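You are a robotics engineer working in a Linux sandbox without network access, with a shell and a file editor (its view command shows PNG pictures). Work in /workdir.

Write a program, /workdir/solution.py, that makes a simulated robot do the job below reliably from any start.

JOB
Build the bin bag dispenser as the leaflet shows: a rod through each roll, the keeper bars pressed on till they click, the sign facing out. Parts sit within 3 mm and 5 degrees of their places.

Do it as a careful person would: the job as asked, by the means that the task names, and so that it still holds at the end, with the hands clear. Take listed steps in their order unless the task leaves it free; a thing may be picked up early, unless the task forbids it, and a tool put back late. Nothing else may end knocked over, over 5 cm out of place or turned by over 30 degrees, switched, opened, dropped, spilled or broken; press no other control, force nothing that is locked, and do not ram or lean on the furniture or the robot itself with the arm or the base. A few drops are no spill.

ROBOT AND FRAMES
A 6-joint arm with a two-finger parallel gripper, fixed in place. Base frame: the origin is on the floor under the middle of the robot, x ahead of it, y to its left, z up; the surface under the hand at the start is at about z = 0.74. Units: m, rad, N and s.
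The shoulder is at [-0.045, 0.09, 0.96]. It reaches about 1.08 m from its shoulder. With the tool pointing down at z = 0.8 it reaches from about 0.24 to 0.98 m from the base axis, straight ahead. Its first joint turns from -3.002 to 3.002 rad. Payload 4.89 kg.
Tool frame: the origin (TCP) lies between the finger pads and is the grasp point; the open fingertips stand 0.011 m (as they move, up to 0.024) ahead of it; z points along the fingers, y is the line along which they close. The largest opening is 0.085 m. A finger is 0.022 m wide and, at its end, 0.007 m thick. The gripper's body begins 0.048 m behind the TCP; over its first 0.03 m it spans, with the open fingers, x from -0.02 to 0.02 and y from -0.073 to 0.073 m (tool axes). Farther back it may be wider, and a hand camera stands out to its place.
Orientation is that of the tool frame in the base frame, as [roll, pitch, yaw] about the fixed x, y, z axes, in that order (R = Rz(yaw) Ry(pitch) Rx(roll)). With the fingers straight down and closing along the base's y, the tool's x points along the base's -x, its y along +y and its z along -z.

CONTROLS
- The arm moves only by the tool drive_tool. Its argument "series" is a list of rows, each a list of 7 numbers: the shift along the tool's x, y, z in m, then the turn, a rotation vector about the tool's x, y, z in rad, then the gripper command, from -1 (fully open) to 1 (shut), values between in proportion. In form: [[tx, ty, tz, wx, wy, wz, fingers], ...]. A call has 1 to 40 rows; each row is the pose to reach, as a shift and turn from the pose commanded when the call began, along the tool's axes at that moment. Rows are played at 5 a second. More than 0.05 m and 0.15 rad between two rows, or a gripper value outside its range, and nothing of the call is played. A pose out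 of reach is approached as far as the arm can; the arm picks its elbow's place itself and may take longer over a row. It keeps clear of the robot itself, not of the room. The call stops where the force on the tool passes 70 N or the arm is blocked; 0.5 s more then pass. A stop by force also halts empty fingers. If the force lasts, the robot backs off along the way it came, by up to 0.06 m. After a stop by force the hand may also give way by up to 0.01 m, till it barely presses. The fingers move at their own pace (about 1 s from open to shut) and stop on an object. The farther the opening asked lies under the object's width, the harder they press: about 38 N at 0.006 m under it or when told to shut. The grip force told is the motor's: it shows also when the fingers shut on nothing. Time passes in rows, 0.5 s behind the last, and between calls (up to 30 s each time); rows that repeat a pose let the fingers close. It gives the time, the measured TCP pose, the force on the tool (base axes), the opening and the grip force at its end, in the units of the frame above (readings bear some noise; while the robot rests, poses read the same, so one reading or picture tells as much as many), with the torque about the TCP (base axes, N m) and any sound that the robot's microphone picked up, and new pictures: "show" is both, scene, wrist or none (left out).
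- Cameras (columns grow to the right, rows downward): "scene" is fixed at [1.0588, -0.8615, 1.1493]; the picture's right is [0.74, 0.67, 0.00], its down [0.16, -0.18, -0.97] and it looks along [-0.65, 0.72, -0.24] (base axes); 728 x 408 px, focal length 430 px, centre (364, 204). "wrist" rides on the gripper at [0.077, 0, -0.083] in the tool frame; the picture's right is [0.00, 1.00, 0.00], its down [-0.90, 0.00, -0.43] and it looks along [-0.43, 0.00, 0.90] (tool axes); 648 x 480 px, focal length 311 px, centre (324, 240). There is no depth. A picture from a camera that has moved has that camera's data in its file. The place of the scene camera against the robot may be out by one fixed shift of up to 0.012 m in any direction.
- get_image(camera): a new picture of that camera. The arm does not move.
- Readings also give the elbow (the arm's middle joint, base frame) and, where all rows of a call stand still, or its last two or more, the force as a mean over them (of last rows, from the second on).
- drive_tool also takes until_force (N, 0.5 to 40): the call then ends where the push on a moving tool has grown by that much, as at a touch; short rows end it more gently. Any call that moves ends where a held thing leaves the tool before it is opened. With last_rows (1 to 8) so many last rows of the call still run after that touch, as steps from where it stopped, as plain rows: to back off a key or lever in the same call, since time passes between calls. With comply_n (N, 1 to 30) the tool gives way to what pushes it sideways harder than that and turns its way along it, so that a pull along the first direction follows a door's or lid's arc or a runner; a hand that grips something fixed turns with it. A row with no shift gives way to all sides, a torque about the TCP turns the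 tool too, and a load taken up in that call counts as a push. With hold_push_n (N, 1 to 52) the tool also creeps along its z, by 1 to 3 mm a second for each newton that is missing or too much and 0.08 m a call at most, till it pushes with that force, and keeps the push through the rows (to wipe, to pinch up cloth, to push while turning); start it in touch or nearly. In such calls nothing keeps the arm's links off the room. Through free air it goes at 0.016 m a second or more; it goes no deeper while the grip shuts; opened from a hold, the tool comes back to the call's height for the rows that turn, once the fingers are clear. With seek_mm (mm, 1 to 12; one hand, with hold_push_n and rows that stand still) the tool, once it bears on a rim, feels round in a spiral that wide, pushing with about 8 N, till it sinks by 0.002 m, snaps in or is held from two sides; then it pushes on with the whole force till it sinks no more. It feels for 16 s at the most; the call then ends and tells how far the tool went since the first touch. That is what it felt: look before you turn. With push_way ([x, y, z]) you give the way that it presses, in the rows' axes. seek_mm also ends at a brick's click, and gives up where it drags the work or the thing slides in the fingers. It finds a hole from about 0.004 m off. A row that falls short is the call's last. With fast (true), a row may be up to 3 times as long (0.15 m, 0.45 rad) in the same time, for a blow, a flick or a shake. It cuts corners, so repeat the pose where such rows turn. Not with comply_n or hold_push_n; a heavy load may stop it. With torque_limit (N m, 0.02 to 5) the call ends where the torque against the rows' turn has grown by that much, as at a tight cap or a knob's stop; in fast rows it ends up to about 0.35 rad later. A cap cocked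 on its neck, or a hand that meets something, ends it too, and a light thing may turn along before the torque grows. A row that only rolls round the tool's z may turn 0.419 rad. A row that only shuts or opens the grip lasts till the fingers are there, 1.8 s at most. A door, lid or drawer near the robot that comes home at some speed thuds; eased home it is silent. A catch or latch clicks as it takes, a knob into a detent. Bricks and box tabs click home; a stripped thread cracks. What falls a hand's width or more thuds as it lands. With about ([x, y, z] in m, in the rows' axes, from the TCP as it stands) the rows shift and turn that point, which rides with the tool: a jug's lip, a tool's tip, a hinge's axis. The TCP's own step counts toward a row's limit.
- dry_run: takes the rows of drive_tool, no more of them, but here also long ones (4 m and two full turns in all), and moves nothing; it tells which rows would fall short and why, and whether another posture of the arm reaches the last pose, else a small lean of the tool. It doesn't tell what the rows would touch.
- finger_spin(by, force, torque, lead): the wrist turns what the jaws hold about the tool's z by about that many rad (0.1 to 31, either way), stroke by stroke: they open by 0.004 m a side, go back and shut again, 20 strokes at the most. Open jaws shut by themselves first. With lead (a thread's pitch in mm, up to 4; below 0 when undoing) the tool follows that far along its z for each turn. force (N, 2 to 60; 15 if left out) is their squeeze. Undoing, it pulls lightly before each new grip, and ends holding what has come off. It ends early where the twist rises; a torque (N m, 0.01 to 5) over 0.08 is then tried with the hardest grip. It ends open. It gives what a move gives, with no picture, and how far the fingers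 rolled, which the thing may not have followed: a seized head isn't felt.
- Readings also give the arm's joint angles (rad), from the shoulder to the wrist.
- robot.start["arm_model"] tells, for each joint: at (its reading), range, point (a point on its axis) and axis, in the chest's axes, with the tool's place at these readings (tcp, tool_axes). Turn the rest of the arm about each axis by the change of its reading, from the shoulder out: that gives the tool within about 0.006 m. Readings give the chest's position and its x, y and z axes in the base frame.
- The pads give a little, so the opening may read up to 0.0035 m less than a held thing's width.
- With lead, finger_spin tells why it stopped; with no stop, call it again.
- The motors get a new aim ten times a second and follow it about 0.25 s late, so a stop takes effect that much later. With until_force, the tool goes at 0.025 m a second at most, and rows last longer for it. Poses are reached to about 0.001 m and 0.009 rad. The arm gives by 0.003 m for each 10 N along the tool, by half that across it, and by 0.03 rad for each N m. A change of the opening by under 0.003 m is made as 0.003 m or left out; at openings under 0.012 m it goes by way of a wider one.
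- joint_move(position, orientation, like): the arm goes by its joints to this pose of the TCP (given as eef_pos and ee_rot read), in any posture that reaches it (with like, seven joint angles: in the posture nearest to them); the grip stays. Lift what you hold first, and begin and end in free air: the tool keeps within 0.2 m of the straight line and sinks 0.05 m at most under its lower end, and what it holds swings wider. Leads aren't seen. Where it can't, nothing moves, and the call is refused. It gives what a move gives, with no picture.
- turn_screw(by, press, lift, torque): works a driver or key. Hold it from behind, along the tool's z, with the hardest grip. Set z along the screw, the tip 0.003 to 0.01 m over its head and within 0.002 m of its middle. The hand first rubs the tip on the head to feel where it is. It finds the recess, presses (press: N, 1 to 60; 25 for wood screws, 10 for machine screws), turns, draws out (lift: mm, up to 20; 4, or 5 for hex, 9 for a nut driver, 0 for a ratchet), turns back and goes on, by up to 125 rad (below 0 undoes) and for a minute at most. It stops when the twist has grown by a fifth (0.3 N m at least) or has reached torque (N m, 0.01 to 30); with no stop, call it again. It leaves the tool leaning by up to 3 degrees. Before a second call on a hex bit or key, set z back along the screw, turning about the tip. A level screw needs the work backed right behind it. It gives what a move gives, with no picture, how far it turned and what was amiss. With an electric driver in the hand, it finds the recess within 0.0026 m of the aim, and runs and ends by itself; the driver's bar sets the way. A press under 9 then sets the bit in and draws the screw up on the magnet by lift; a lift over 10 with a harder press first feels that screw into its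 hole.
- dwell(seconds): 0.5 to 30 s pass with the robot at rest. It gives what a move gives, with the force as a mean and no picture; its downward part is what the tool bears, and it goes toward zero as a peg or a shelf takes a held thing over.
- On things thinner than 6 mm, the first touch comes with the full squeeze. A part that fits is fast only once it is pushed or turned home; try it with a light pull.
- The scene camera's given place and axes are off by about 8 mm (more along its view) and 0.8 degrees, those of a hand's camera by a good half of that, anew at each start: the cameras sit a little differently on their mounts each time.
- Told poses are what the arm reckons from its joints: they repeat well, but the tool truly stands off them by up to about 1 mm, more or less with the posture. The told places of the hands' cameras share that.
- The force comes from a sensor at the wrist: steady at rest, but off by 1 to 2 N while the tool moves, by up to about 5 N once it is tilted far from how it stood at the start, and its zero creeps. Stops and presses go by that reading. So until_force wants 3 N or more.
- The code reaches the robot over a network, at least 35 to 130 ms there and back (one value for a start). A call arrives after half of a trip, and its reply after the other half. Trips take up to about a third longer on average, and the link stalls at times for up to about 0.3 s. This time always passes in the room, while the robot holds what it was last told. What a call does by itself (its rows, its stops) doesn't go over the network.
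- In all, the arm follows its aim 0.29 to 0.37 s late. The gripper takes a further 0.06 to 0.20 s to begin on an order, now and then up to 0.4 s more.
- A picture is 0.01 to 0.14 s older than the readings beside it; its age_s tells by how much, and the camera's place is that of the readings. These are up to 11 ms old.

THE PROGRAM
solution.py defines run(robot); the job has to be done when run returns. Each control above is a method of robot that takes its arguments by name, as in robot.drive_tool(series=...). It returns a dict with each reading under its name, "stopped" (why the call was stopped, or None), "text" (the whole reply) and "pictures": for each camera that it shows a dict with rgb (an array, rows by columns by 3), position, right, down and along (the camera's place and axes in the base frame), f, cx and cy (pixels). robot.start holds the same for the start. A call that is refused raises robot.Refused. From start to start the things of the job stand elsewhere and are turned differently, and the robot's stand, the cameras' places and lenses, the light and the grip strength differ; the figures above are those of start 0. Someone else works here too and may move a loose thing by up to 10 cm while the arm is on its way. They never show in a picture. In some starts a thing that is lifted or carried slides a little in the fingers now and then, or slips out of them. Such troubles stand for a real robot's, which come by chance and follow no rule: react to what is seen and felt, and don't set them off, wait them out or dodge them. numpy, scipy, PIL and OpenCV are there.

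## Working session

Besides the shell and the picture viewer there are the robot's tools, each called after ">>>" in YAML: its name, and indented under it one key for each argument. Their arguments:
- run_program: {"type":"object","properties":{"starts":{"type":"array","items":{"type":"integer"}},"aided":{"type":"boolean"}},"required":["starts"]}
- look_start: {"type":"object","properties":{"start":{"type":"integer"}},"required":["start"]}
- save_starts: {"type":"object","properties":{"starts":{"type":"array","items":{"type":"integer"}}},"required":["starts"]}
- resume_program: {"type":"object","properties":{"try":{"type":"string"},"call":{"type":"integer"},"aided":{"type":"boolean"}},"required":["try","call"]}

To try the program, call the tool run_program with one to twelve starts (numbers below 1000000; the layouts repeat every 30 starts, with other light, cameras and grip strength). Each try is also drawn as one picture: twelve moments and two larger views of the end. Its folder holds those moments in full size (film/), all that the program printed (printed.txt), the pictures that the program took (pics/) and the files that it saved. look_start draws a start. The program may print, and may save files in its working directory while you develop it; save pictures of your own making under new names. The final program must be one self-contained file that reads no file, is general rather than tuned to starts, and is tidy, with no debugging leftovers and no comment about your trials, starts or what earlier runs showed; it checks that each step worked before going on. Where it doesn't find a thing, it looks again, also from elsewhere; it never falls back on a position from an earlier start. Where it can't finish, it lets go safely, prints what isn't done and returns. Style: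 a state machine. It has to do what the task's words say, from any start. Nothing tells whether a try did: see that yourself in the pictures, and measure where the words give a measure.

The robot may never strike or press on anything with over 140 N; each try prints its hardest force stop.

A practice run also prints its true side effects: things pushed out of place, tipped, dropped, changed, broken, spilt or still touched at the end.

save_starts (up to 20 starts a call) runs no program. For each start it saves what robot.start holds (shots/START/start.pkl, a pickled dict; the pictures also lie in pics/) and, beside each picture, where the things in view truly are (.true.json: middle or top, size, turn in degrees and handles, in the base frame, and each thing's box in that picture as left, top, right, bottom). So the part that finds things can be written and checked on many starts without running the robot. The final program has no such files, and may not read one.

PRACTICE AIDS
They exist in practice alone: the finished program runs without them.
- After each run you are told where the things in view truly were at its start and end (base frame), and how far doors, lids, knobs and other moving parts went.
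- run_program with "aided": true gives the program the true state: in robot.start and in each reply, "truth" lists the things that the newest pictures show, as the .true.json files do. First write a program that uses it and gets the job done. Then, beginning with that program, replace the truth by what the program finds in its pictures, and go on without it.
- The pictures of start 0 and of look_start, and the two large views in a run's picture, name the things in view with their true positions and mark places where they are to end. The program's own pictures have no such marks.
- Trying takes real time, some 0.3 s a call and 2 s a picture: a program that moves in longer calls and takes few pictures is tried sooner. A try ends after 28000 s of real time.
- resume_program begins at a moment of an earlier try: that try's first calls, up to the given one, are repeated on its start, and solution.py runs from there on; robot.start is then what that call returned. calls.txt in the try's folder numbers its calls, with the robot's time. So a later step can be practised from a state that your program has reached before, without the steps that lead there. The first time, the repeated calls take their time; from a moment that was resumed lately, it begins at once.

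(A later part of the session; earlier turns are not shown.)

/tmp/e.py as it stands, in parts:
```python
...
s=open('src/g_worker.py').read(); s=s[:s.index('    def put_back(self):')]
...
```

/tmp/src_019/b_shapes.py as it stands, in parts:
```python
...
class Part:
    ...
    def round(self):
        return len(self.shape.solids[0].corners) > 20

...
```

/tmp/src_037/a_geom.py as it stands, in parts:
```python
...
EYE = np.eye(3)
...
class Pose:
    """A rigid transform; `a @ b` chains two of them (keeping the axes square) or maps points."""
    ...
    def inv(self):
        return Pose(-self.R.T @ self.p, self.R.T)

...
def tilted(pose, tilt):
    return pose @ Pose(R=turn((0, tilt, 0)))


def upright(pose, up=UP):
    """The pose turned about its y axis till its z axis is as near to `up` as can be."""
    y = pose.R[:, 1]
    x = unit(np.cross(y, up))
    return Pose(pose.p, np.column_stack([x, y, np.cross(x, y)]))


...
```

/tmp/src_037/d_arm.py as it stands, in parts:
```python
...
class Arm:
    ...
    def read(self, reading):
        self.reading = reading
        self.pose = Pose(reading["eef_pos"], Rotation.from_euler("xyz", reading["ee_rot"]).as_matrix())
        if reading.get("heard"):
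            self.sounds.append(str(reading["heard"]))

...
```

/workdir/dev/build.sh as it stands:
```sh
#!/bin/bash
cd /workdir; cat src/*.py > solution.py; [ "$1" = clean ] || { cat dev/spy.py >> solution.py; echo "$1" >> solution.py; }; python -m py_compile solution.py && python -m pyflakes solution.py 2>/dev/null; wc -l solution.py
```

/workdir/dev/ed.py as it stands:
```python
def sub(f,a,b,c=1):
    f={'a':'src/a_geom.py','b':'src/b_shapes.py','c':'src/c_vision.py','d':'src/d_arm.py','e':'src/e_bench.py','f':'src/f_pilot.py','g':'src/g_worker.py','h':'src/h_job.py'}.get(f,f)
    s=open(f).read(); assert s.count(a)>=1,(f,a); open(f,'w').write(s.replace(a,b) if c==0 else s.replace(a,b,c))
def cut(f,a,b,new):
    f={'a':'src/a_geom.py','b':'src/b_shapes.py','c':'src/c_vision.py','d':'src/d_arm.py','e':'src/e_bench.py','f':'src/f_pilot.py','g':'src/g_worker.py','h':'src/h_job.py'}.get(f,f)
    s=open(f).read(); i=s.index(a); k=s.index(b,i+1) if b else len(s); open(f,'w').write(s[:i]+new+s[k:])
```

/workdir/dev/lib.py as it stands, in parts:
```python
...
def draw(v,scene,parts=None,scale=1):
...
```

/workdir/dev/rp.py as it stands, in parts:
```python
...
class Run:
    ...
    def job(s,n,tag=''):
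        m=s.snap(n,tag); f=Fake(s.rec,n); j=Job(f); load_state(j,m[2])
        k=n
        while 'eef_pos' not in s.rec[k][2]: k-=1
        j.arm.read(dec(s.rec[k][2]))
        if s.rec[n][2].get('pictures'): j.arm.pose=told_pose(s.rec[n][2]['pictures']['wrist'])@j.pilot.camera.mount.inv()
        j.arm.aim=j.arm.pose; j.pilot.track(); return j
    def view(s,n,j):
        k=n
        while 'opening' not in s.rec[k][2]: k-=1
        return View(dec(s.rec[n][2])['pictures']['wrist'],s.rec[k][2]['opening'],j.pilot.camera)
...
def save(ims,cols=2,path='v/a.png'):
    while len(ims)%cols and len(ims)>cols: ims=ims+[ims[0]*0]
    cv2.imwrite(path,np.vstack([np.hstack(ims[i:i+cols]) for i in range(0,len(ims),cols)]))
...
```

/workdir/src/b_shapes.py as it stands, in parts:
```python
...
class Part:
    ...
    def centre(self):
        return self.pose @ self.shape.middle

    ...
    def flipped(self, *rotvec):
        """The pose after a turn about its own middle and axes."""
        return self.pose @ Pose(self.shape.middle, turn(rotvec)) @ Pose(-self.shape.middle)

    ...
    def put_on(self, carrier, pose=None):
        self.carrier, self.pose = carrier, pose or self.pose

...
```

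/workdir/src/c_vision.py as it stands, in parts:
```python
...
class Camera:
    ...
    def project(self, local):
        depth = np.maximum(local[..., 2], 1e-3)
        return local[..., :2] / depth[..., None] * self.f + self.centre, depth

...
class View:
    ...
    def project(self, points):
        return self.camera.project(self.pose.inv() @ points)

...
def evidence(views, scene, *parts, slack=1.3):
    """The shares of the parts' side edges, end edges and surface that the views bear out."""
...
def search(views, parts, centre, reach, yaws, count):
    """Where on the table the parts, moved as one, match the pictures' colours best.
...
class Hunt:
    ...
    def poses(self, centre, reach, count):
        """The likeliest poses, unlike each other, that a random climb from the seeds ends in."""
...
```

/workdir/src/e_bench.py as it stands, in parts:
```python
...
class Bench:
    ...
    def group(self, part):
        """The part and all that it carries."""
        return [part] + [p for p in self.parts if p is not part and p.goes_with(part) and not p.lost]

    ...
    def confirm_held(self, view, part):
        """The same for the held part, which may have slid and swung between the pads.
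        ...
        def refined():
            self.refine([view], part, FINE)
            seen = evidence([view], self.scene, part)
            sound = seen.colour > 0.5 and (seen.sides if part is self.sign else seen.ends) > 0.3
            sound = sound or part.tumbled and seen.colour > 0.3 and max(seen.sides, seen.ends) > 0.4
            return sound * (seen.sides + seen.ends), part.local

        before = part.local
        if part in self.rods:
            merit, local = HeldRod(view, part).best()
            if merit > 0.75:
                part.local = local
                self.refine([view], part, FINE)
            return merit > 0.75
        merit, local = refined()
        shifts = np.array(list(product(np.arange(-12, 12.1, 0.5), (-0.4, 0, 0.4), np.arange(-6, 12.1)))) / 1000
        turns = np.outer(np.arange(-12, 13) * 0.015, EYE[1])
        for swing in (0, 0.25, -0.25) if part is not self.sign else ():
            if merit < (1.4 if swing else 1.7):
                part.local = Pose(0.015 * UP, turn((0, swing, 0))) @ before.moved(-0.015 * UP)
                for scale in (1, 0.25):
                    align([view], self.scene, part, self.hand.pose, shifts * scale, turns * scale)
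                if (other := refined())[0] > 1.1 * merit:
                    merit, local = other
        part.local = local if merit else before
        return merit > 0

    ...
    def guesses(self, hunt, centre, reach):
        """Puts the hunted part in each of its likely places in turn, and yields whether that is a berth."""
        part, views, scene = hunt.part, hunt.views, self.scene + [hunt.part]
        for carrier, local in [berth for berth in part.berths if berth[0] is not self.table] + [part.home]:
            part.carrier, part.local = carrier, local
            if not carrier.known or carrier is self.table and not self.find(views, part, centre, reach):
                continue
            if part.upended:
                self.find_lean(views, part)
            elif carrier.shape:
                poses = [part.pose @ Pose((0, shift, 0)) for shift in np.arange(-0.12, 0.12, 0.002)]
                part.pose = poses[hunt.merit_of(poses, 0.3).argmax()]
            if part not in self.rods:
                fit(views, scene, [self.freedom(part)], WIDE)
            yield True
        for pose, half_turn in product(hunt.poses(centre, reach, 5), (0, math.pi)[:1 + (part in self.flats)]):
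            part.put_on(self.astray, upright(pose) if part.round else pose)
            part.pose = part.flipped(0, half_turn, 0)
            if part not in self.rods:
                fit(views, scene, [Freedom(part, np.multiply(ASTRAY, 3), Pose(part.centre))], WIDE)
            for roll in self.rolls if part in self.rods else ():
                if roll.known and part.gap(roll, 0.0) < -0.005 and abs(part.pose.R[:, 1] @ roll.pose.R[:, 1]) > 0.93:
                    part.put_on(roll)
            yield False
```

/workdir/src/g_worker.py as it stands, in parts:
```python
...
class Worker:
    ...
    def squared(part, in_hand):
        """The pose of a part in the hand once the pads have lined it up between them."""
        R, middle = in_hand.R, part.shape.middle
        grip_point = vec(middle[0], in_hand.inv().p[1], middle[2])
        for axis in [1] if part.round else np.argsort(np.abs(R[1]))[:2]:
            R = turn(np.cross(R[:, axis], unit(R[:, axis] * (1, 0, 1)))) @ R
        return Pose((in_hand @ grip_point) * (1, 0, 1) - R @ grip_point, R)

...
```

```bash
cd /workdir && cat > /tmp/t2.py <<'E'
exec(open('dev/rp.py').read())
import re
for d in sorted(glob.glob('runs/0[2-4]*/log.txt')):
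    ls=[l for l in open(d) if re.match(r'  load#\d+ sign',l)]
    if ls:
        ys=[float(re.search(r'\[(.*?)\]',l).group(1).split(',')[1]) for l in ls[:3]]
        print(d[5:-8],[l.split()[2] for l in ls[:3]],ys,end=' | ')
E
python /tmp/t2.py | fold -w 220 | head -60
```

```text
021_start2 ['100/100/99', '100/100/98', '100/100/100'] [0.0, 0.4, 0.5] | 022_start15 ['86/100/74', '100/100/91', '100/71/89'] [-0.2, -0.2, -0.2] | 022_start16 ['60/66/93', '96/100/94', '91/100/97'] [-0.2, 0.5, 0.4] | 022
_start17 ['100/100/97', '100/100/99', '100/100/97'] [-0.0, 0.0, 0.1] | 022_start8 ['100/100/93', '94/100/90', '100/100/91'] [-0.1, -0.1, 0.1] | 022_start9 ['100/100/93', '100/100/93', '100/100/85'] [0.1, 0.1, 0.4] | 024_
start12 ['92/75/94', '96/100/96', '88/100/93'] [0.3, 0.4, 0.3] | 024_start15 ['100/100/94', '60/100/94', '95/100/96'] [-0.0, 0.3, -0.2] | 024_start16 ['73/100/93', '87/100/94', '84/100/94'] [-0.3, 0.4, 0.4] | 024_start8 
['100/100/92', '100/100/93', '100/100/91'] [-0.1, -0.1, 0.1] | 024_start9 ['100/100/94', '88/100/93', '100/100/84'] [0.0, 0.1, 0.4] | 025_start13 ['100/50/97', '100/50/98', '96/50/98'] [0.1, 0.1, 0.2] | 025_start16 ['65/
50/90', '91/50/94', '95/50/98'] [-0.2, 0.3, 0.3] | 025_start18 ['100/100/88', '100/100/94', '100/100/94'] [0.1, 0.2, 0.3] | 025_start19 ['100/33/97', '100/50/97', '100/50/98'] [-0.1, -0.0, -0.1] | 025_start21 ['100/83/94
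', '100/50/92'] [0.1, 0.2] | 026_start1 ['100/100/93', '100/100/93', '100/100/93'] [-0.2, -0.3, -0.3] | 026_start10 ['100/75/93', '96/62/93', '92/57/98'] [-0.2, -0.4, -0.4] | 026_start2 ['84/83/98', '90/66/100', '100/66/
99'] [0.1, 0.5, 0.6] | 026_start3 ['100/100/94', '100/100/93', '100/100/95'] [-0.1, -0.2, -0.3] | 026_start4 ['100/66/99', '100/66/99', '100/50/95'] [0.1, 0.2, 0.1] | 026_start5 ['100/0/98', '100/0/100', '100/0/93'] [-0.
2, -0.2, -0.1] | 027_start0 ['100/100/100', '100/100/100', '100/100/99'] [0.1, 0.1, 0.1] | 027_start12 ['100/60/94', '100/60/95', '100/60/94'] [-0.0, -0.0, -0.0] | 027_start26 ['100/100/93', '100/100/94', '100/100/94'] [
0.0, 0.2, 0.3] | 027_start29 ['100/33/94', '85/62/95', '100/62/90'] [-0.2, 0.0, 0.1] | 027_start6 ['93/100/95', '93/100/99', '87/100/98'] [0.2, 0.5, 0.3] | 028_start20 ['100/0/97', '100/50/95', '100/0/96'] [0.2, 0.3, 0.4
] | 028_start22 ['100/100/99', '100/100/99', '100/100/99'] [-0.2, -0.3, -0.3] | 028_start23 ['100/66/98', '90/83/99', '90/83/90'] [-0.0, 0.4, 0.2] | 028_start24 ['96/100/100', '96/100/99', '96/100/98'] [-0.1, -0.3, -0.3]
 | 028_start25 ['95/0/98', '91/0/99', '91/0/97'] [-0.0, -0.0, -0.1] | 028_start27 ['100/100/92', '100/100/82', '100/100/89'] [0.2, 0.1, 0.1] | 028_start28 ['100/100/94', '77/50/94', '100/50/89'] [-0.1, -0.1, -0.0] | 028_
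start7 ['100/57/92', '100/57/94', '100/57/85'] [-0.2, -0.1, -0.1] | 030_start4 ['100/50/99', '100/33/100', '100/0/100'] [0.0, -0.0, -0.0] | 033_start19 ['100/50/96', '82/24/99', '82/36/99'] [-0.2, 0.0, 0.0] | 034_start13
5 ['100/50/89', '100/50/94', '100/50/88'] [-0.1, -0.1, -0.1] | 034_start136 ['93/50/97', '88/50/98', '88/50/98'] [-0.2, -0.4, -0.5] | 034_start137 ['100/14/96', '92/0/94', '96/0/89'] [-0.0, 0.2, 0.3] | 034_start138 ['100
/62/94', '100/62/94', '100/62/94'] [-0.3, -0.3, -0.3] | 034_start139 ['100/50/93', '95/50/96', '88/50/91'] [0.2, 0.3, 0.4] | 034_start141 ['100/0/97', '100/0/100', '100/0/98'] [-0.0, -0.2, -0.0] | 035_start123 ['100/0/93
', '100/0/99', '100/0/97'] [0.2, 0.6, 0.4] | 035_start125 ['100/66/92', '100/66/94', '100/66/90'] [-0.1, -0.0, -0.1] | 035_start128 ['91/50/94', '86/50/94', '100/66/95'] [-0.1, -0.2, -0.2] | 035_start129 ['100/66/92', '1
00/66/94', '100/66/94'] [-0.2, -0.3, -0.4] | 035_start131 ['100/50/92', '92/42/99', '92/57/87'] [0.1, 0.4, 0.4] | 035_start134 ['93/100/94', '80/100/95', '87/100/94'] [0.0, 0.1, 0.2] | 035_start147 ['95/62/95', '95/62/98
', '100/62/96'] [-0.0, 0.0, 0.0] | 037_start23 ['90/66/98'] [-0.1] | 037_start25 ['95/0/98'] [-0.0] | 038_start22 ['100/33/97', '100/33/99', '95/33/98'] [0.4, 0.4, 0.5] | 040_start25 ['76/48/89', '80/57/90', '76/60/90'] 
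[0.0, 0.0, 0.0] | 041_start23 ['89/60/98', '74/81/96', '74/81/96'] [0.0, 0.0, 0.0] | 042_start22 ['100/28/98', '100/28/99', '90/28/99'] [0.1, 0.1, 0.1] | 043_start26 ['100/100/93', '81/100/94', '100/100/95'] [-0.7, -0.7,
 -0.7] | 044_start20 ['88/89/100', '58/100/99', '66/100/99'] [0.0, 0.0, 0.0] | 045_start24 ['100/0/97', '100/0/97', '100/0/99'] [0.3, 0.1, 0.0] | 
```

```bash
cd /workdir && cat > /tmp/e1.py <<'E'
exec(open('dev/ed.py').read())
sub('e','''            seen = evidence([view], self.scene, part)
            sound = seen.colour > 0.5 and (seen.sides if part is self.sign else seen.ends) > 0.3
            sound = sound or part.tumbled and seen.colour > 0.3 and max(seen.sides, seen.ends) > 0.4
            return sound * (seen.sides + seen.ends), part.local
''','''            seen = evidence([view], self.scene, part)
            telling = seen.sides if part is self.sign else seen.ends
            sound = seen.colour > 0.5 and telling > 0.3
            sound = sound or part.tumbled and seen.colour > 0.3 and max(seen.sides, seen.ends) > 0.4
            return sound * (seen.sides + telling + 1e-3), part.local
''')
sub('e','''        turns = np.outer(np.arange(-12, 13) * 0.015, EYE[1])
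        for swing in (0, 0.25, -0.25) if part is not self.sign else ():
''','''        turns, swings = np.outer(np.arange(-12, 13) * 0.015, EYE[1]), (0, 0.25, -0.25)
        if part is self.sign:
            shifts, turns, swings = np.outer(np.arange(-8, 9) * 0.0002, EYE[1]), np.zeros((1, 3)), (0,)
        for swing in swings:
''')
E
python /tmp/e1.py; dev/build.sh; cat > /tmp/t3.py <<'E'
exec(open('dev/rp.py').read())
import re
for rn in ('44','40','25_19','33_19','43','45','35_123','34_137','22_16','28_28'):
    r=Run(rn)
    for m in r.models:
        if m[1] in('load','setback') and r.rec[m[0]][2].get('pictures'):
            j=r.job(m[0],m[1]); b=j.bench; s=b.sign
            if s.carrier is not b.hand: continue
            v=r.view(m[0],j); was=(s.local@s.shape.middle)[1]
            s.local=j.squared(s,s.local)
            ok=b.confirm_held(v,s)
            print(rn,m[0],m[1],ok,'%.1f -> %.1f'%(was*1e3,(s.local@s.shape.middle)[1]*1e3),np.round(evidence([v],b.scene,s),2),'T'*s.tumbled)
E
python /tmp/t3.py
```

```text
2905 solution.py
44 270 setback True -0.0 -> -0.9 [1.   0.5  0.92] 
44 297 setback True -0.0 -> -1.0 [1.   0.5  0.93] 
44 323 setback True 0.0 -> -0.9 [1.   0.5  0.93] 
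44 349 setback True -0.0 -> -1.0 [1.   0.5  0.93] 
44 376 setback True 0.0 -> -1.0 [1.   0.5  0.93] 
44 402 setback True 0.0 -> -1.0 [1.   0.5  0.93] 
44 422 load True 0.0 -> 0.0 [0.92 0.9  1.  ] T
44 424 load True 0.0 -> -0.4 [0.67 1.   1.  ] T
44 428 load True 0.0 -> 0.0 [0.67 1.   0.99] T
44 430 load True 0.0 -> 0.0 [0.83 1.   0.98] T
44 433 load True 0.0 -> 0.0 [0.94 1.   0.93] T
44 448 load True 0.0 -> -0.5 [0.86 1.   0.97] 
44 450 load True 0.0 -> -0.5 [0.94 0.95 0.98] 
40 58 load True 0.0 -> 0.5 [0.93 0.58 0.93] T
40 60 load True 0.0 -> 0.5 [0.91 0.58 0.93] T
40 64 load True 0.0 -> 0.5 [0.88 0.58 0.94] T
40 66 load True 0.0 -> 0.5 [0.86 0.58 0.85] T
40 69 load True 0.0 -> 0.5 [0.92 0.36 0.81] T
40 84 load True -0.0 -> 0.5 [0.92 0.79 0.95] 
40 86 load True -0.0 -> 0.5 [0.89 0.74 0.99] 
40 90 load True -0.0 -> 0.5 [0.89 0.95 0.98] 
40 92 load True -0.0 -> 0.5 [0.92 1.   0.97] 
40 95 load True -0.0 -> 0.5 [0.95 0.95 0.97] 
40 118 setback True -0.0 -> 0.6 [0.66 0.   0.93] 
40 123 load True 0.7 -> 0.7 [0.78 1.   0.87] 
40 125 load True 0.7 -> 0.6 [0.88 0.   0.87] 
40 132 load True 0.7 -> 0.7 [0.95 0.   0.89] 
25_19 375 setback True -0.0 -> -0.2 [1.   0.17 0.97] 
25_19 380 load True -0.1 -> -0.1 [1.   0.33 0.98] 
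25_19 382 load True -0.0 -> -0.1 [1.   0.5  0.97] 
25_19 389 setback True -0.0 -> -0.0 [1.   0.   0.86] 
25_19 414 load True -0.1 -> -0.1 [1.   0.5  0.98] 
25_19 416 load True -0.0 -> -0.0 [1.   0.5  0.99] 
25_19 418 load True -0.0 -> -0.1 [1.   0.5  0.98] 
25_19 425 setback True -0.0 -> -0.1 [1.   0.   0.78] 
25_19 451 load True -0.2 -> -0.2 [1.   0.5  0.98] 
25_19 453 load True -0.2 -> -0.2 [1.   0.83 0.99] 
25_19 455 load True -0.3 -> -0.3 [0.89 0.83 0.88] 
25_19 462 load True -0.4 -> -0.4 [0.9  0.5  0.73] 
25_19 465 load True -0.5 -> -0.4 [0.84 0.5  0.89] 
25_19 470 setback True -0.5 -> -0.4 [0.89 0.   0.86] 
25_19 496 load True -0.1 -> -0.1 [1.   0.5  0.98] 
25_19 498 load True -0.2 -> -0.2 [0.68 0.5  0.99] 
25_19 500 load True 0.0 -> 0.0 [1.   0.5  0.98] 
25_19 507 setback True 0.0 -> -0.1 [1.   0.   0.74] 
25_19 533 load True -0.2 -> -0.2 [1.   0.5  0.97] 
25_19 535 load True -0.2 -> -0.2 [1.   0.5  0.99] 
25_19 537 load True -0.2 -> 0.0 [0.74 0.5  0.96] 
25_19 544 setback True -0.2 -> -0.2 [0.91 0.   0.82] 
25_19 570 load True -0.1 -> -0.1 [1.   0.5  0.99] 
25_19 572 load True -0.1 -> -0.1 [1.   0.67 0.99] 
25_19 574 load True 0.0 -> -0.0 [1.   0.5  0.99] 
25_19 581 setback True 0.0 -> -0.2 [0.96 0.   0.8 ] 
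33_19 215 load True -0.2 -> -0.2 [1.   0.5  0.96] 
33_19 283 load True 0.0 -> 0.0 [0.82 0.18 1.  ] T
33_19 285 load True 0.0 -> 0.0 [0.82 0.36 0.99] T
33_19 289 setback True 0.0 -> -0.8 [0.43 0.55 0.99] T
33_19 311 load True 0.0 -> 0.0 [0.74 0.55 1.  ] T
33_19 313 load True 0.0 -> 0.0 [0.79 0.7  1.  ] T
33_19 317 load True 0.0 -> 0.0 [0.76 0.73 1.  ] T
33_19 319 load True 0.0 -> 0.0 [1.   0.76 0.98] T
33_19 322 load True 0.0 -> 0.0 [1.   0.55 0.97] T
43 176 load True -0.7 -> -0.7 [1.   1.   0.94] 
43 178 load True -0.7 -> -0.6 [0.91 1.   0.95] 
43 180 load True -0.7 -> -0.6 [0.95 1.   0.95] 
43 187 load True -0.8 -> -0.7 [1.   0.   0.94] 
45 143 load True 0.3 -> 0.3 [1.   0.   0.97] 
45 145 load True 0.1 -> 0.1 [1.   0.   0.97] 
45 147 load True 0.0 -> 0.0 [1. 0. 1.] 
45 156 load True 0.2 -> 0.1 [1.   0.   0.98] 
35_123 431 load True 0.2 -> 0.2 [1.   0.   0.94] 
35_123 433 load True 0.6 -> 0.5 [1. 0. 1.] 
35_123 435 load True 0.4 -> 0.4 [1.   0.   0.98] 
35_123 442 load True 0.3 -> 0.2 [1.   0.   0.88] 
34_137 457 load True -0.0 -> -0.0 [1.   0.14 0.96] 
34_137 459 load True 0.2 -> 0.2 [0.92 0.   0.95] 
34_137 461 load True 0.3 -> 0.3 [0.96 0.   0.89] 
34_137 472 load True 0.1 -> 0.1 [0.96 0.5  0.91] 
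22_16 372 load True -0.2 -> -0.2 [0.61 0.5  0.93] 
22_16 374 load True 0.5 -> 0.4 [0.92 1.   0.94] 
22_16 376 load True 0.4 -> 0.3 [0.96 1.   0.98] 
22_16 379 load True 0.6 -> 0.5 [0.83 1.   0.97] 
22_16 383 setback True 0.6 -> 0.5 [0.95 1.   0.99] 
22_16 408 load True -0.2 -> -0.2 [0.7  1.   0.92] 
22_16 410 load True 0.4 -> 0.3 [0.96 1.   0.95] 
22_16 412 load True 0.3 -> 0.2 [1.   1.   0.96] 
22_16 415 load True 0.5 -> 0.5 [0.78 1.   0.98] 
22_16 419 setback True 0.6 -> 0.5 [0.84 1.   0.96] 
28_28 393 load True -0.1 -> -0.1 [1.   1.   0.94] 
28_28 395 load True -0.1 -> -0.0 [0.78 0.5  0.94] 
28_28 397 load True -0.0 -> 0.0 [1.  0.5 0.9] 
28_28 404 load True 0.0 -> 0.0 [1.   0.5  0.82] 
```

```bash
cd /workdir && cat > /tmp/t4.py <<'E'
exec(open('dev/rp.py').read())
r=Run(44)
ns=[n for n in range(484,500) if r.rec[n][2].get('pictures')]
print(ns)
j=r.job(492); ims=[]
for n in ns[:6]:
    v=r.view(n,j); im=draw(v,j.bench.scene,scale=2)
    c=v.project(j.bench.sign.centre[None])[0][0]*2
    x,y=int(np.clip(c[0]-220,0,im.shape[1]-440)),int(np.clip(c[1]-200,0,im.shape[0]-400))
    ims.append(im[y:y+400,x:x+440].copy())
save(ims,3)
print([t for t in r.rec[492][2]['truth'] if 'sign' in t['name']])
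E
python /tmp/t4.py; sed -n 500,621p src/c_vision.py
```

```text
[486, 488, 490, 492, 494, 496, 498]
[{'name': 'colour sign', 'centre': [0.554, 0.179, 0.757], 'size': [0.15, 0.004, 0.036], 'yaw': 35.0, 'tilt': 120, 'foot_top_z': [0.746, 0.767]}]
            counts[key] += len(members)
        score = np.mean([np.log(np.maximum(sums[k] / counts[k], 0) + 0.03) for k in sums], axis=0) + 10
        best_yaw, best = np.where(score > best, yaw, best_yaw), np.maximum(score, best)

    found = []
    for _ in range(count):
        i, j = np.unravel_index(best.argmax(), best.shape)
        found.append(flat(*ground[i + size, j + size], 0, best_yaw[i, j]) @ frame.inv())
        best[max(i - 6, 0):i + 7, max(j - 6, 0):j + 7] = 0
    return found


def front_edge(views):
    """The straight line at which the dark floor gives way to the table, as a pose whose x axis points inwards."""
    def step_up(heading):
        spots = flat(0, 0, TABLE_Z, heading) @ np.stack(np.meshgrid(ahead, aside, [0.0], indexing="ij"), -1)[:, :, 0]
        total, seen = 0.0, 20.0
        for view in views:
            pixels, depth = view.project(spots)
            light = np.log(view.sample(view.shades[0], pixels) + 0.05)
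            clear = view.sample(view.clear, pixels) * (depth > 0.05)
            both = clear[2:] * clear[:-2]
            total, seen = total + (np.clip(light[2:] - light[:-2], -0.4, 0.4) * both).sum(1), seen + both.sum(1)
        return (total / seen).max(), ahead[(total / seen).argmax() + 1], heading

    ahead, aside = np.arange(0.15, 0.75, 0.004), np.arange(-0.6, 0.6, 0.03)
    _, distance, heading = max(map(step_up, np.radians(np.arange(0, 90, 0.5))))
    return flat(0, 0, TABLE_Z, heading) @ Pose((distance, 0, 0))


class Hunt:
    """Looks for a long part in any pose, by patches of its colour that the known things do not account for.

    Poses are given as arrays of the part's middles and axes.
    """

    def __init__(self, views, scene, part):
        self.views, self.part = views, part
        self.images = [self.image_of(view, scene) for view in views]
        length, rim = part.shape.half[1], 0.008
        middle, tips = np.linspace(-0.8, 0.8, 13) * length, length - vec(0.004, 0.009, 0.015)
        steel = part.shape.paints[0] == STEEL        # it shows only by the glint along its top
        across, self.lift = ([0], 0.75 * ROD_R * UP) if steel else ([-0.75, 0, 0.75], 0.0)
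        groups = [(0.6, product(middle, across, [0]))]
        for s in (-1, 1):
            groups += [(0.2, product(s * tips, across, [0])), (-0.3, product(middle, [s], [s * rim])),
                       (-0.15, product(s * (length + rim * vec(0.6, 1.2)), across, [0]))]
        groups = [(share, list(spots)) for share, spots in groups]
        self.spots = np.vstack([spots for _, spots in groups])
        self.shares = np.concatenate([[share / len(spots)] * len(spots) for share, spots in groups])

    def image_of(self, view, scene):
        """For each pixel: how much it looks like the part, whether that tells anything, and the scene's distance."""
        rows, columns = view.camera.size
        pixels = np.mgrid[1:columns:3.0, 1:rows:3.0].T
        depth, paint, _ = cast(scene, view.pose.p, view.rays(pixels.reshape(-1, 2)))
        own = self.part.shape.paints[0]
        greys = [STEEL, WHITE, BLUE, GREEN, BLACK, BORE]
        rivals = [own, BOARD, PRINT] + {STEEL: greys, BLACK: greys, WHITE: greys + [SLATE]}.get(own, [])
        depth, taken = (cv2.resize(a.reshape(pixels.shape[:2]).astype(np.float32), (columns, rows),
                                   interpolation=cv2.INTER_NEAREST) for a in (depth.clip(0, 9), np.isin(paint, rivals)))
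        alike = view.standing_out(own)
        telling = view.clear * (1 - alike * cv2.dilate(taken, np.ones((5, 5), np.uint8)))
        return np.dstack([alike * telling, telling, depth]).astype(np.float32)

    def merit(self, p, R, images=None, least=0.7):
        """How well each pose fills a patch in every view; `least` is the share of the part that has to show."""
        half, total = self.part.shape.half * (1, 0, 1), 0.0
        p = p + self.lift
        for view, image in zip(self.views, images or self.images):
            side = np.cross(R[:, :, 1], p - view.pose.p)
            side /= np.linalg.norm(side, axis=1, keepdims=True)
            corner = half * np.sign(np.einsum("nij,ni->nj", R, side))
            across = side * half[0] if self.part.round else np.einsum("nij,nj->ni", R, corner)
            points = p[:, None] + self.spots @ np.stack([R[:, :, 1], across, side], 1)
            alike, telling, depth = view.sample(image, view.project(points)[0]).transpose(2, 0, 1)
            shown = np.linalg.norm(points - view.pose.p, axis=2) < depth + 0.006
            total += (alike * shown) @ self.shares / np.maximum((telling * shown) @ self.shares.clip(0), least)
        return total / len(self.views)

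    def merit_of(self, poses, least=0.7):
        middles, axes = np.array([q @ self.part.shape.middle for q in poses]), np.array([q.R for q in poses])
        return self.merit(middles, axes, least=least)

    def seeds(self, centre, reach, chance):
        """Poses through pairs of places that look like the part in all views."""
        places = np.r_[centre[:2], TABLE_Z] + chance.uniform((-reach, -reach, 0), (reach, reach, 0.11), (600, 500, 3))
        votes = 0.0
        for view, image in zip(self.views, self.images):
            alike, telling, _ = view.sample(image, view.project(places)[0]).transpose(2, 0, 1)
            votes += alike - 0.6 * telling
        places = places.reshape(-1, 3)[np.argsort(-votes.ravel() - 0.2 * chance.random(votes.size))[:3000]]
        a, b = places[chance.integers(len(places), size=(2, 100000))]
        apart = np.linalg.norm(a - b, axis=1) / self.part.shape.half[1]
        a, b = (q[(apart > 0.7) & (apart < 2)][:6000] for q in (a, b))
        y = (a - b) / np.linalg.norm(a - b, axis=1, keepdims=True)
        x = np.cross(y, chance.normal(size=y.shape))
        x /= np.linalg.norm(x, axis=1, keepdims=True)
        return (a + b) / 2, np.stack([x, y, np.cross(x, y)], 2)

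    def poses(self, centre, reach, count):
        """The likeliest poses, unlike each other, that a random climb from the seeds ends in."""
        chance, half = np.random.default_rng(0), self.part.shape.half
        p, R = self.seeds(centre, reach, chance)
        for blur, stride, keep in ((4, 0.012, 600), (2, 0.005, 300), (0.8, 0.002, 150)) if len(p) else ():
            images = [np.dstack([cv2.GaussianBlur(image[..., :2], (0, 0), blur), image[..., 2]])
                      for image in self.images]
            merit = self.merit(p, R, images)
            p, R, merit = (a[np.argsort(-merit)[:keep]] for a in (p, R, merit))
            for _ in range(90):
                step = chance.normal(size=(len(p), 6)) * (chance.random((len(p), 6)) < 0.5) * stride
                new_R = R @ Rotation.from_rotvec(step[:, 3:] / (half[1], 0.02, half[1])).as_matrix()
                new_p = p + np.einsum("nij,nj->ni", R, step[:, :3])
                under = np.abs(new_R[:, 2, 1]) * half[1] + half[0] if self.part.round else np.abs(new_R[:, 2]) @ half
                new_p[:, 2] = np.maximum(new_p[:, 2], TABLE_Z + under)
                new = self.merit(new_p, new_R, images)
                p[new > merit], R[new > merit], merit = new_p[new > merit], new_R[new > merit], np.maximum(merit, new)
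        found = []
        for k in np.argsort(-merit) if len(p) else ():
            if all(np.linalg.norm(p[k] - q.p) > 0.012 or abs(R[k][:, 1] @ q.R[:, 1]) < 0.98 for q in found):
                found.append(Pose(p[k], R[k]))
        return [pose @ Pose(-self.part.shape.middle) for pose in found[:count]]
```

View /workdir/v/a.png

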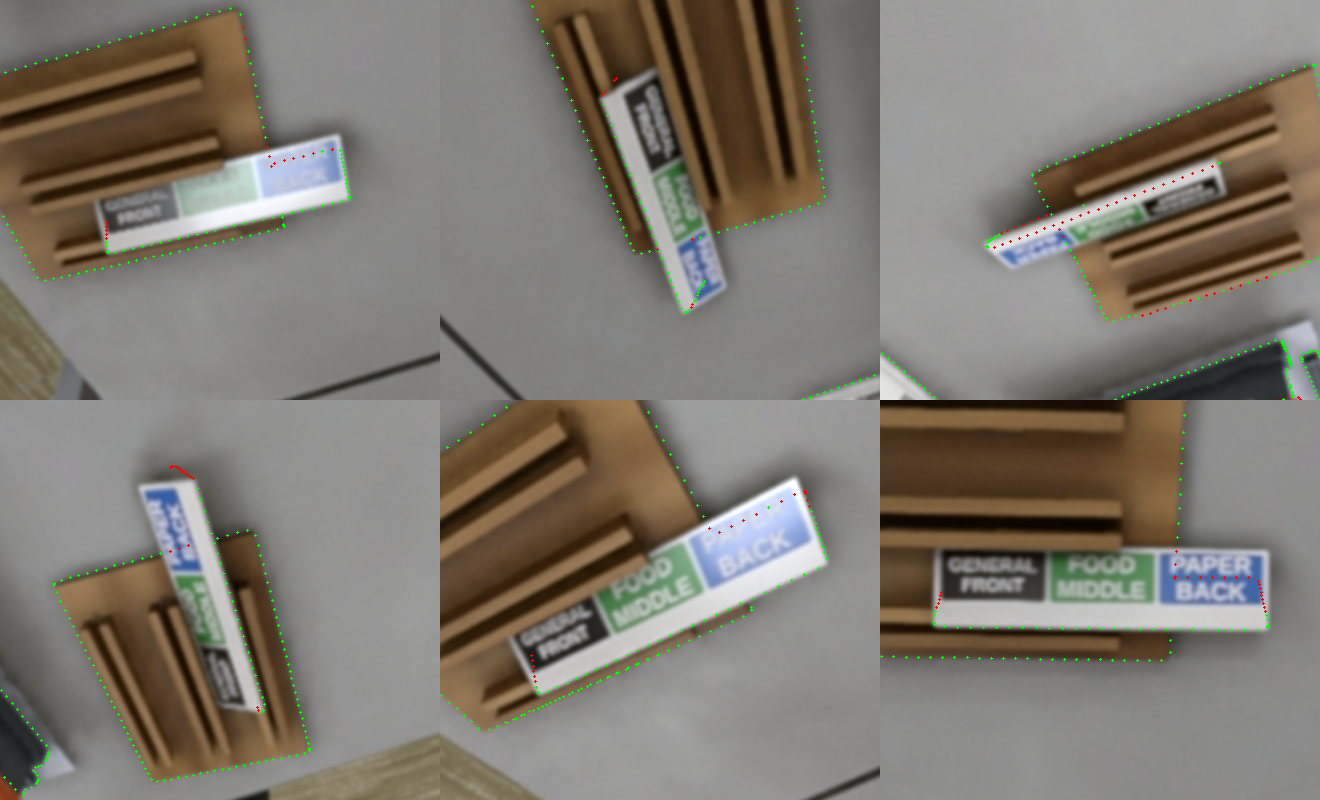

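```bash
cd /workdir && cat dev/hb.py; sed -n 175,325p src/b_shapes.py
```

```text
"""dev/hb.py KIND [RUN_START:N ...] : replays hunts of the logs"""
exec(open('dev/rp.py').read())
import re
from multiprocessing import Pool
def cases(kind):
    out=[]
    for f in sorted(glob.glob('runs/0[2-9]*/log.txt')):
        seen=[]
        for m in re.finditer(r'fallen#(\d+) ([a-z ]+?) (True|False) ([a-z ]+?) \[([^\]]*)\]',open(f).read()):
            c=np.array(m[5].split(),float)
            if kind in m[2] and m[4] in('heap','table') and not any(np.linalg.norm(c-q)<0.015 for q in seen):
                seen.append(c); d=f.split('/')[1]; out.append(('%d_%s'%(int(d[:3]),d[9:]),int(m[1]),m[2],c))
    return out
def one(case):
    k,n,name,c=case
    try:
        r=Run(k); j=r.job(n,'fallen'); b=j.bench
        p=min((q for q in b.parts if q.name==name),key=lambda q:np.linalg.norm(q.centre-c))
        lo=max(m[0] for m in r.models if m[0]<n and m[1].startswith(('setback','==','fallen','load','one')))
        ns=[i for i in range(lo+1,n+1) if r.rec[i][2].get('pictures')][-4:]
        vs=[r.view(i,j) for i in ns]; T=[t for i in ns for t in r.rec[i][2].get('truth') or [] if t['name']==_NAMES.get(name,name)]
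        if not T: return k+' no truth'
        t=min(T,key=lambda t:np.linalg.norm(c-t['centre'])); p.lost=True; p.berths=[x for x in p.berths if x[0] is not b.astray]
        t0=time.time(); ok=b.find_again(vs,p,np.array(t['centre'])+(0.05,0.05,0),0.22); e=p.pose.R.T@(p.centre-t['centre'])*1000
        return '%s:%d %s %s %s e%s tilt %d/%d %s %.0fs %s'%(k,n,name,ok,p.carrier.name[:5],e.round(0),math.degrees(math.acos(p.pose.R[2,2])),t['tilt'],np.round(evidence(vs,b.scene+[p]*p.lost,p),2),time.time()-t0,'' if ok and np.abs(e).max()<4 else '<<<<<')
    except Exception as e: return '%s:%d %r'%(k,n,e)
if __name__=='__main__' and sys.argv[0].endswith('hb.py'):
    cs=[c for c in cases(sys.argv[1]) if len(sys.argv)<3 or '%s:%d'%c[:2] in sys.argv[2:]]
    with Pool(2) as P:
        for s in P.imap(one,cs): print(s,flush=True)
def roll_shape(paint):
    return Shape(chamfered(ROLL_R, ROLL_HALF, 0.001, ROLL_R - 0.001, paint, 28) +
                 [barrel(0.0124, *span(ROLL_HALF + 1e-4), WOOD, 20), barrel(BORE_R, *span(ROLL_HALF + 2e-4), BORE, 20)])


def rod_shape():
    return Shape(chamfered(ROD_R + 0.0001, ROD_HALF, 0.003, ROD_END_R, STEEL, 14))


def keeper_shape():
    return Shape([box(span(0.008), span(0.1095), (0, KEEPER_H), ORANGE)])


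def leaflet_shape():
    """A board on a stand; its lower edge runs along x, and it leans back along y."""
    return Shape([Solid([(0, 0.002), (0.003, 0), (0.155, 0.263), (0.152, 0.265)], 0, *span(0.21), BOARD),
                  Solid([(0.01, 0), (0.15, 0), (0.15, 0.245)], 0, *span(0.15), PRINT)])


@lru_cache(None)
def hand_shape(millimetres):
    """Fingers, links, body and camera in the tool frame, at an opening of so many millimetres."""
    tip, inner = tips_ahead(millimetres / 1000), millimetres / 2000
    finger = [(inner, tip), (inner, tip - 0.057), (inner + 0.031, tip - 0.057), (inner + 0.031, tip - 0.047),
              (inner + 0.008, tip)]
    links = [(0.008, -0.095), (0.07, -0.095), (max(0.058, inner + 0.031), -0.065), (inner + 0.031, tip - 0.047),
             (inner + 0.004, tip - 0.04), (0.007, -0.075)]
    solids = []
    for outline, half in ((finger, 0.0115), (links, 0.02)):
        solids.append(Solid(outline, 0, *span(half), PRINT))
        solids.append(Solid([(-y, z) for y, z in reversed(outline)], 0, *span(half), PRINT))
    solids.append(box(span(0.02), span(0.03), (-0.078, -0.05), PRINT))
    solids.append(barrel(0.042, -0.24, -0.078, PRINT, 12, axis=2))
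    solids.append(box((-0.059, -0.03), span(0.024), (-0.13, -0.084), PRINT))
    solids.append(box((0.04, 0.102), span(0.022), (-0.122, -0.082), PRINT))
    return Shape(solids)


def pads_shape(opening):
    """The dark rubber of the two pads in the tool frame, and the fingers behind it."""
    tip, inner = tips_ahead(opening), opening / 2 + 0.0002
    outline = [(tip - 0.034, -0.011), (tip - 0.004, -0.011), (tip, -0.006), (tip, 0.005), (tip - 0.004, 0.011),
               (tip - 0.034, 0.011)]
    solids = []
    for s in (-1, 1):
        solids += [Solid(outline, 1, *sorted((s * inner, s * (inner + 0.002))), BLACK),
                   Solid(outline, 1, *sorted((s * (inner + 0.002), s * (inner + 0.007))), PRINT),
                   box(span(0.02), (s * (inner - 0.01), s * (inner + 0.01)), (-0.06, tip - 0.034), PRINT)]
    return Shape(solids)


class Part:
    """A thing whose pose is kept relative to the thing that carries it.

    `width` is what the fingers span when they take it the usual way. When it is lost, its `berths` (where it last
    stood and where it was to go, each a carrier and a pose on it) and its `home` are the first places to look in.
    """

    def __init__(self, name, shape, carrier=None, local=Pose(), width=0.0):
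        self.name, self.shape, self.width = name, shape, width
        self.carrier, self.local = carrier, local
        self.round = shape is not None and len(shape.solids[0].corners) > 20
        self.lost, self.tumbled = False, False
        self.home, self.berths = (carrier, local), []

    @property
    def pose(self):
        return self.local if self.carrier is None else self.carrier.pose @ self.local

    @pose.setter
    def pose(self, pose):
        self.local = pose if self.carrier is None else self.carrier.pose.inv() @ pose

    @property
    def centre(self):
        return self.pose @ self.shape.middle

    @property
    def known(self):
        return not self.lost and (self.carrier is None or self.carrier.known)

    @property
    def threaded(self):
        return self.round and self.carrier.round

    @property
    def on_end(self):
        return abs(self.pose.R[2, 1]) > 0.7

    @property
    def upended(self):
        return self.on_end and not self.round

    @property
    def foot(self):
        """The part's axes in the middle of its lower end."""
        return self.pose @ Pose(self.shape.middle - EYE[1] * math.copysign(self.shape.half[1], self.pose.R[2, 1]))

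    @property
    def plumb(self):
        """The pose of a flat part on end once its faces have been tipped upright about its foot."""
        foot = self.foot
        return foot @ flat(0, 0, 0, -math.atan(foot.R[2, 0] / foot.R[2, 1])) @ foot.inv() @ self.pose

    def lying(self, height):
        """The pose in which it lies on a level surface at this height, straight under its middle."""
        ahead = flat(*self.centre[:2], 0, heading_of(self.pose.R[:, 1]) - math.pi / 2)
        faces = [tilted(ahead, quarter * math.pi / 2) @ Pose(-self.shape.middle) for quarter in range(4)]
        return resting(self.shape, max(faces, key=lambda pose: np.sum(pose.R * self.pose.R)), height)

    def flipped(self, *rotvec):
        """The pose after a turn about its own middle and axes."""
        return self.pose @ Pose(self.shape.middle, turn(rotvec)) @ Pose(-self.shape.middle)

    def width_along(self, way):
        """What the fingers span along this one of its own directions; lengthwise, that is a side plate's tooth."""
        return self.width if self.round else (self.width, TOOTH, 2 * self.shape.half[2])[np.abs(way).argmax()]

    def put_on(self, carrier, pose=None):
        self.carrier, self.pose = carrier, pose or self.pose

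    def goes_with(self, other):
        return self is other or (self.carrier is not None and self.carrier.goes_with(other))

    def gap(self, other, limit):
        """How near two parts come, as far as that is under `limit`."""
        there, own, others = other.pose.inv() @ self.pose, self.shape, other.shape
        if np.linalg.norm(there @ own.middle - others.middle) > own.radius + others.radius + limit:
            return limit
        return min(others.gap(there @ own.probes, limit), own.gap(there.inv() @ others.probes, limit))


def resting(shape, pose, height):
    """The pose shifted up or down till the shape's lowest corner is at this height."""
    return pose.moved(UP * (height - (pose @ shape.corners)[:, 2].min()))


def cast(parts, origin, rays):
    """Distance to, paint of and normal of what each ray meets first."""
    depth, paint, facing = np.full(len(rays), np.inf), np.full(len(rays), NOTHING), np.zeros((len(rays), 3))
    origin = np.broadcast_to(origin, rays.shape)
    for part in parts:
        pose = part.pose
        start, way = pose.inv() @ origin, rays @ pose.R
        near = np.flatnonzero(np.linalg.norm(np.cross(part.shape.middle - start, way), axis=1) < part.shape.radius)
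        for solid in part.shape.solids if len(near) else ():
            t, normal = solid.entry(start[near], way[near])
            first = t < depth[near]
            hit = near[first]
            depth[hit], paint[hit], facing[hit] = t[first], solid.paint, normal[first] @ pose.R.T
    return depth, paint, facing
```

```bash
cd /workdir && cat > /tmp/e1.py <<'E'
exec(open('dev/ed.py').read())
sub('e','''        for pose, half_turn in product(hunt.poses(centre, reach, 5), (0, math.pi)[:1 + (part in self.flats)]):
            part.put_on(self.astray, upright(pose) if part.round else pose)
            part.pose = part.flipped(0, half_turn, 0)
''','''        half_turns, tilts = (0, math.pi)[:1 + (part in self.flats)], (0, 0.7, -0.7)[:1 + 2 * (part is self.sign)]
        for pose, half_turn, tilt in product(hunt.poses(centre, reach, 5), half_turns, tilts):
            part.put_on(self.astray, upright(pose) if part.round else pose)
            ridge = Pose(max(part.pose @ part.shape.corners, key=itemgetter(2)), part.pose.R)
            part.pose = tilted(ridge, tilt) @ ridge.inv() @ part.flipped(0, half_turn, 0)
''')
E
python /tmp/e1.py; dev/build.sh; timeout 560 python dev/hb.py sign
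```

```text
2907 solution.py
22_15:437 sign False heap e[ 7. 27.  1.] tilt 86/90 [0.42 0.35 0.52] 11s <<<<<
22_15:445 sign True heap e[  54. -223.   35.] tilt 156/90 [0.78 0.56 0.86] 12s <<<<<
22_16:434 sign True heap e[ 1.  0. -1.] tilt 91/90 [1.   0.94 0.98] 7s 
25_21:416 sign False heap e[-5. -0. -6.] tilt 0/0 [0.19 0.13 0.84] 14s <<<<<
33_19:227 sign True heap e[0. 0. 1.] tilt 120/60 [1.   1.   0.95] 7s 
33_19:244 sign True heap e[1. 0. 0.] tilt 116/65 [0.99 0.94 0.99] 6s 
33_19:261 sign True heap e[ 0. -1. -0.] tilt 90/90 [0.95 0.96 1.  ] 6s 
37_23:170 sign True heap e[-1. 12.  0.] tilt 96/88 [0.95 0.53 0.89] 6s <<<<<
37_23:178 sign True heap e[-1.  0. -0.] tilt 86/88 [1.   1.   0.98] 6s 
37_25:213 sign True heap e[-1. -0. -0.] tilt 104/102 [1.   0.97 0.96] 6s 
37_25:230 sign True heap e[-1. -0. -0.] tilt 74/102 [1.   0.95 0.97] 6s 
40_25:17 sign True heap e[-1. -0.  0.] tilt 91/90 [0.89 0.92 0.99] 5s 
40_25:50 sign True heap e[-1.  0.  1.] tilt 92/90 [0.89 0.94 0.99] 6s 
41_23:16 sign True heap e[-1.  0.  0.] tilt 87/88 [1.   1.   0.98] 6s 
44_20:414 sign True heap e[ 1.  1. -0.] tilt 89/90 [1. 1. 1.] 6s 
44_20:462 sign True heap e[-1. -0.  0.] tilt 61/120 [1.   1.   0.91] 8s 
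```

```bash
cd /workdir && cp -r src /tmp/src_046 && dev/build.sh "DROPS=(5,['roll','rod','roll+rod']); ONLY=lambda j,p: p not in j.bench.keepers and p is not j.bench.sign and p is not j.bench.rolls[2]"
```

```text
2907 solution.py
```

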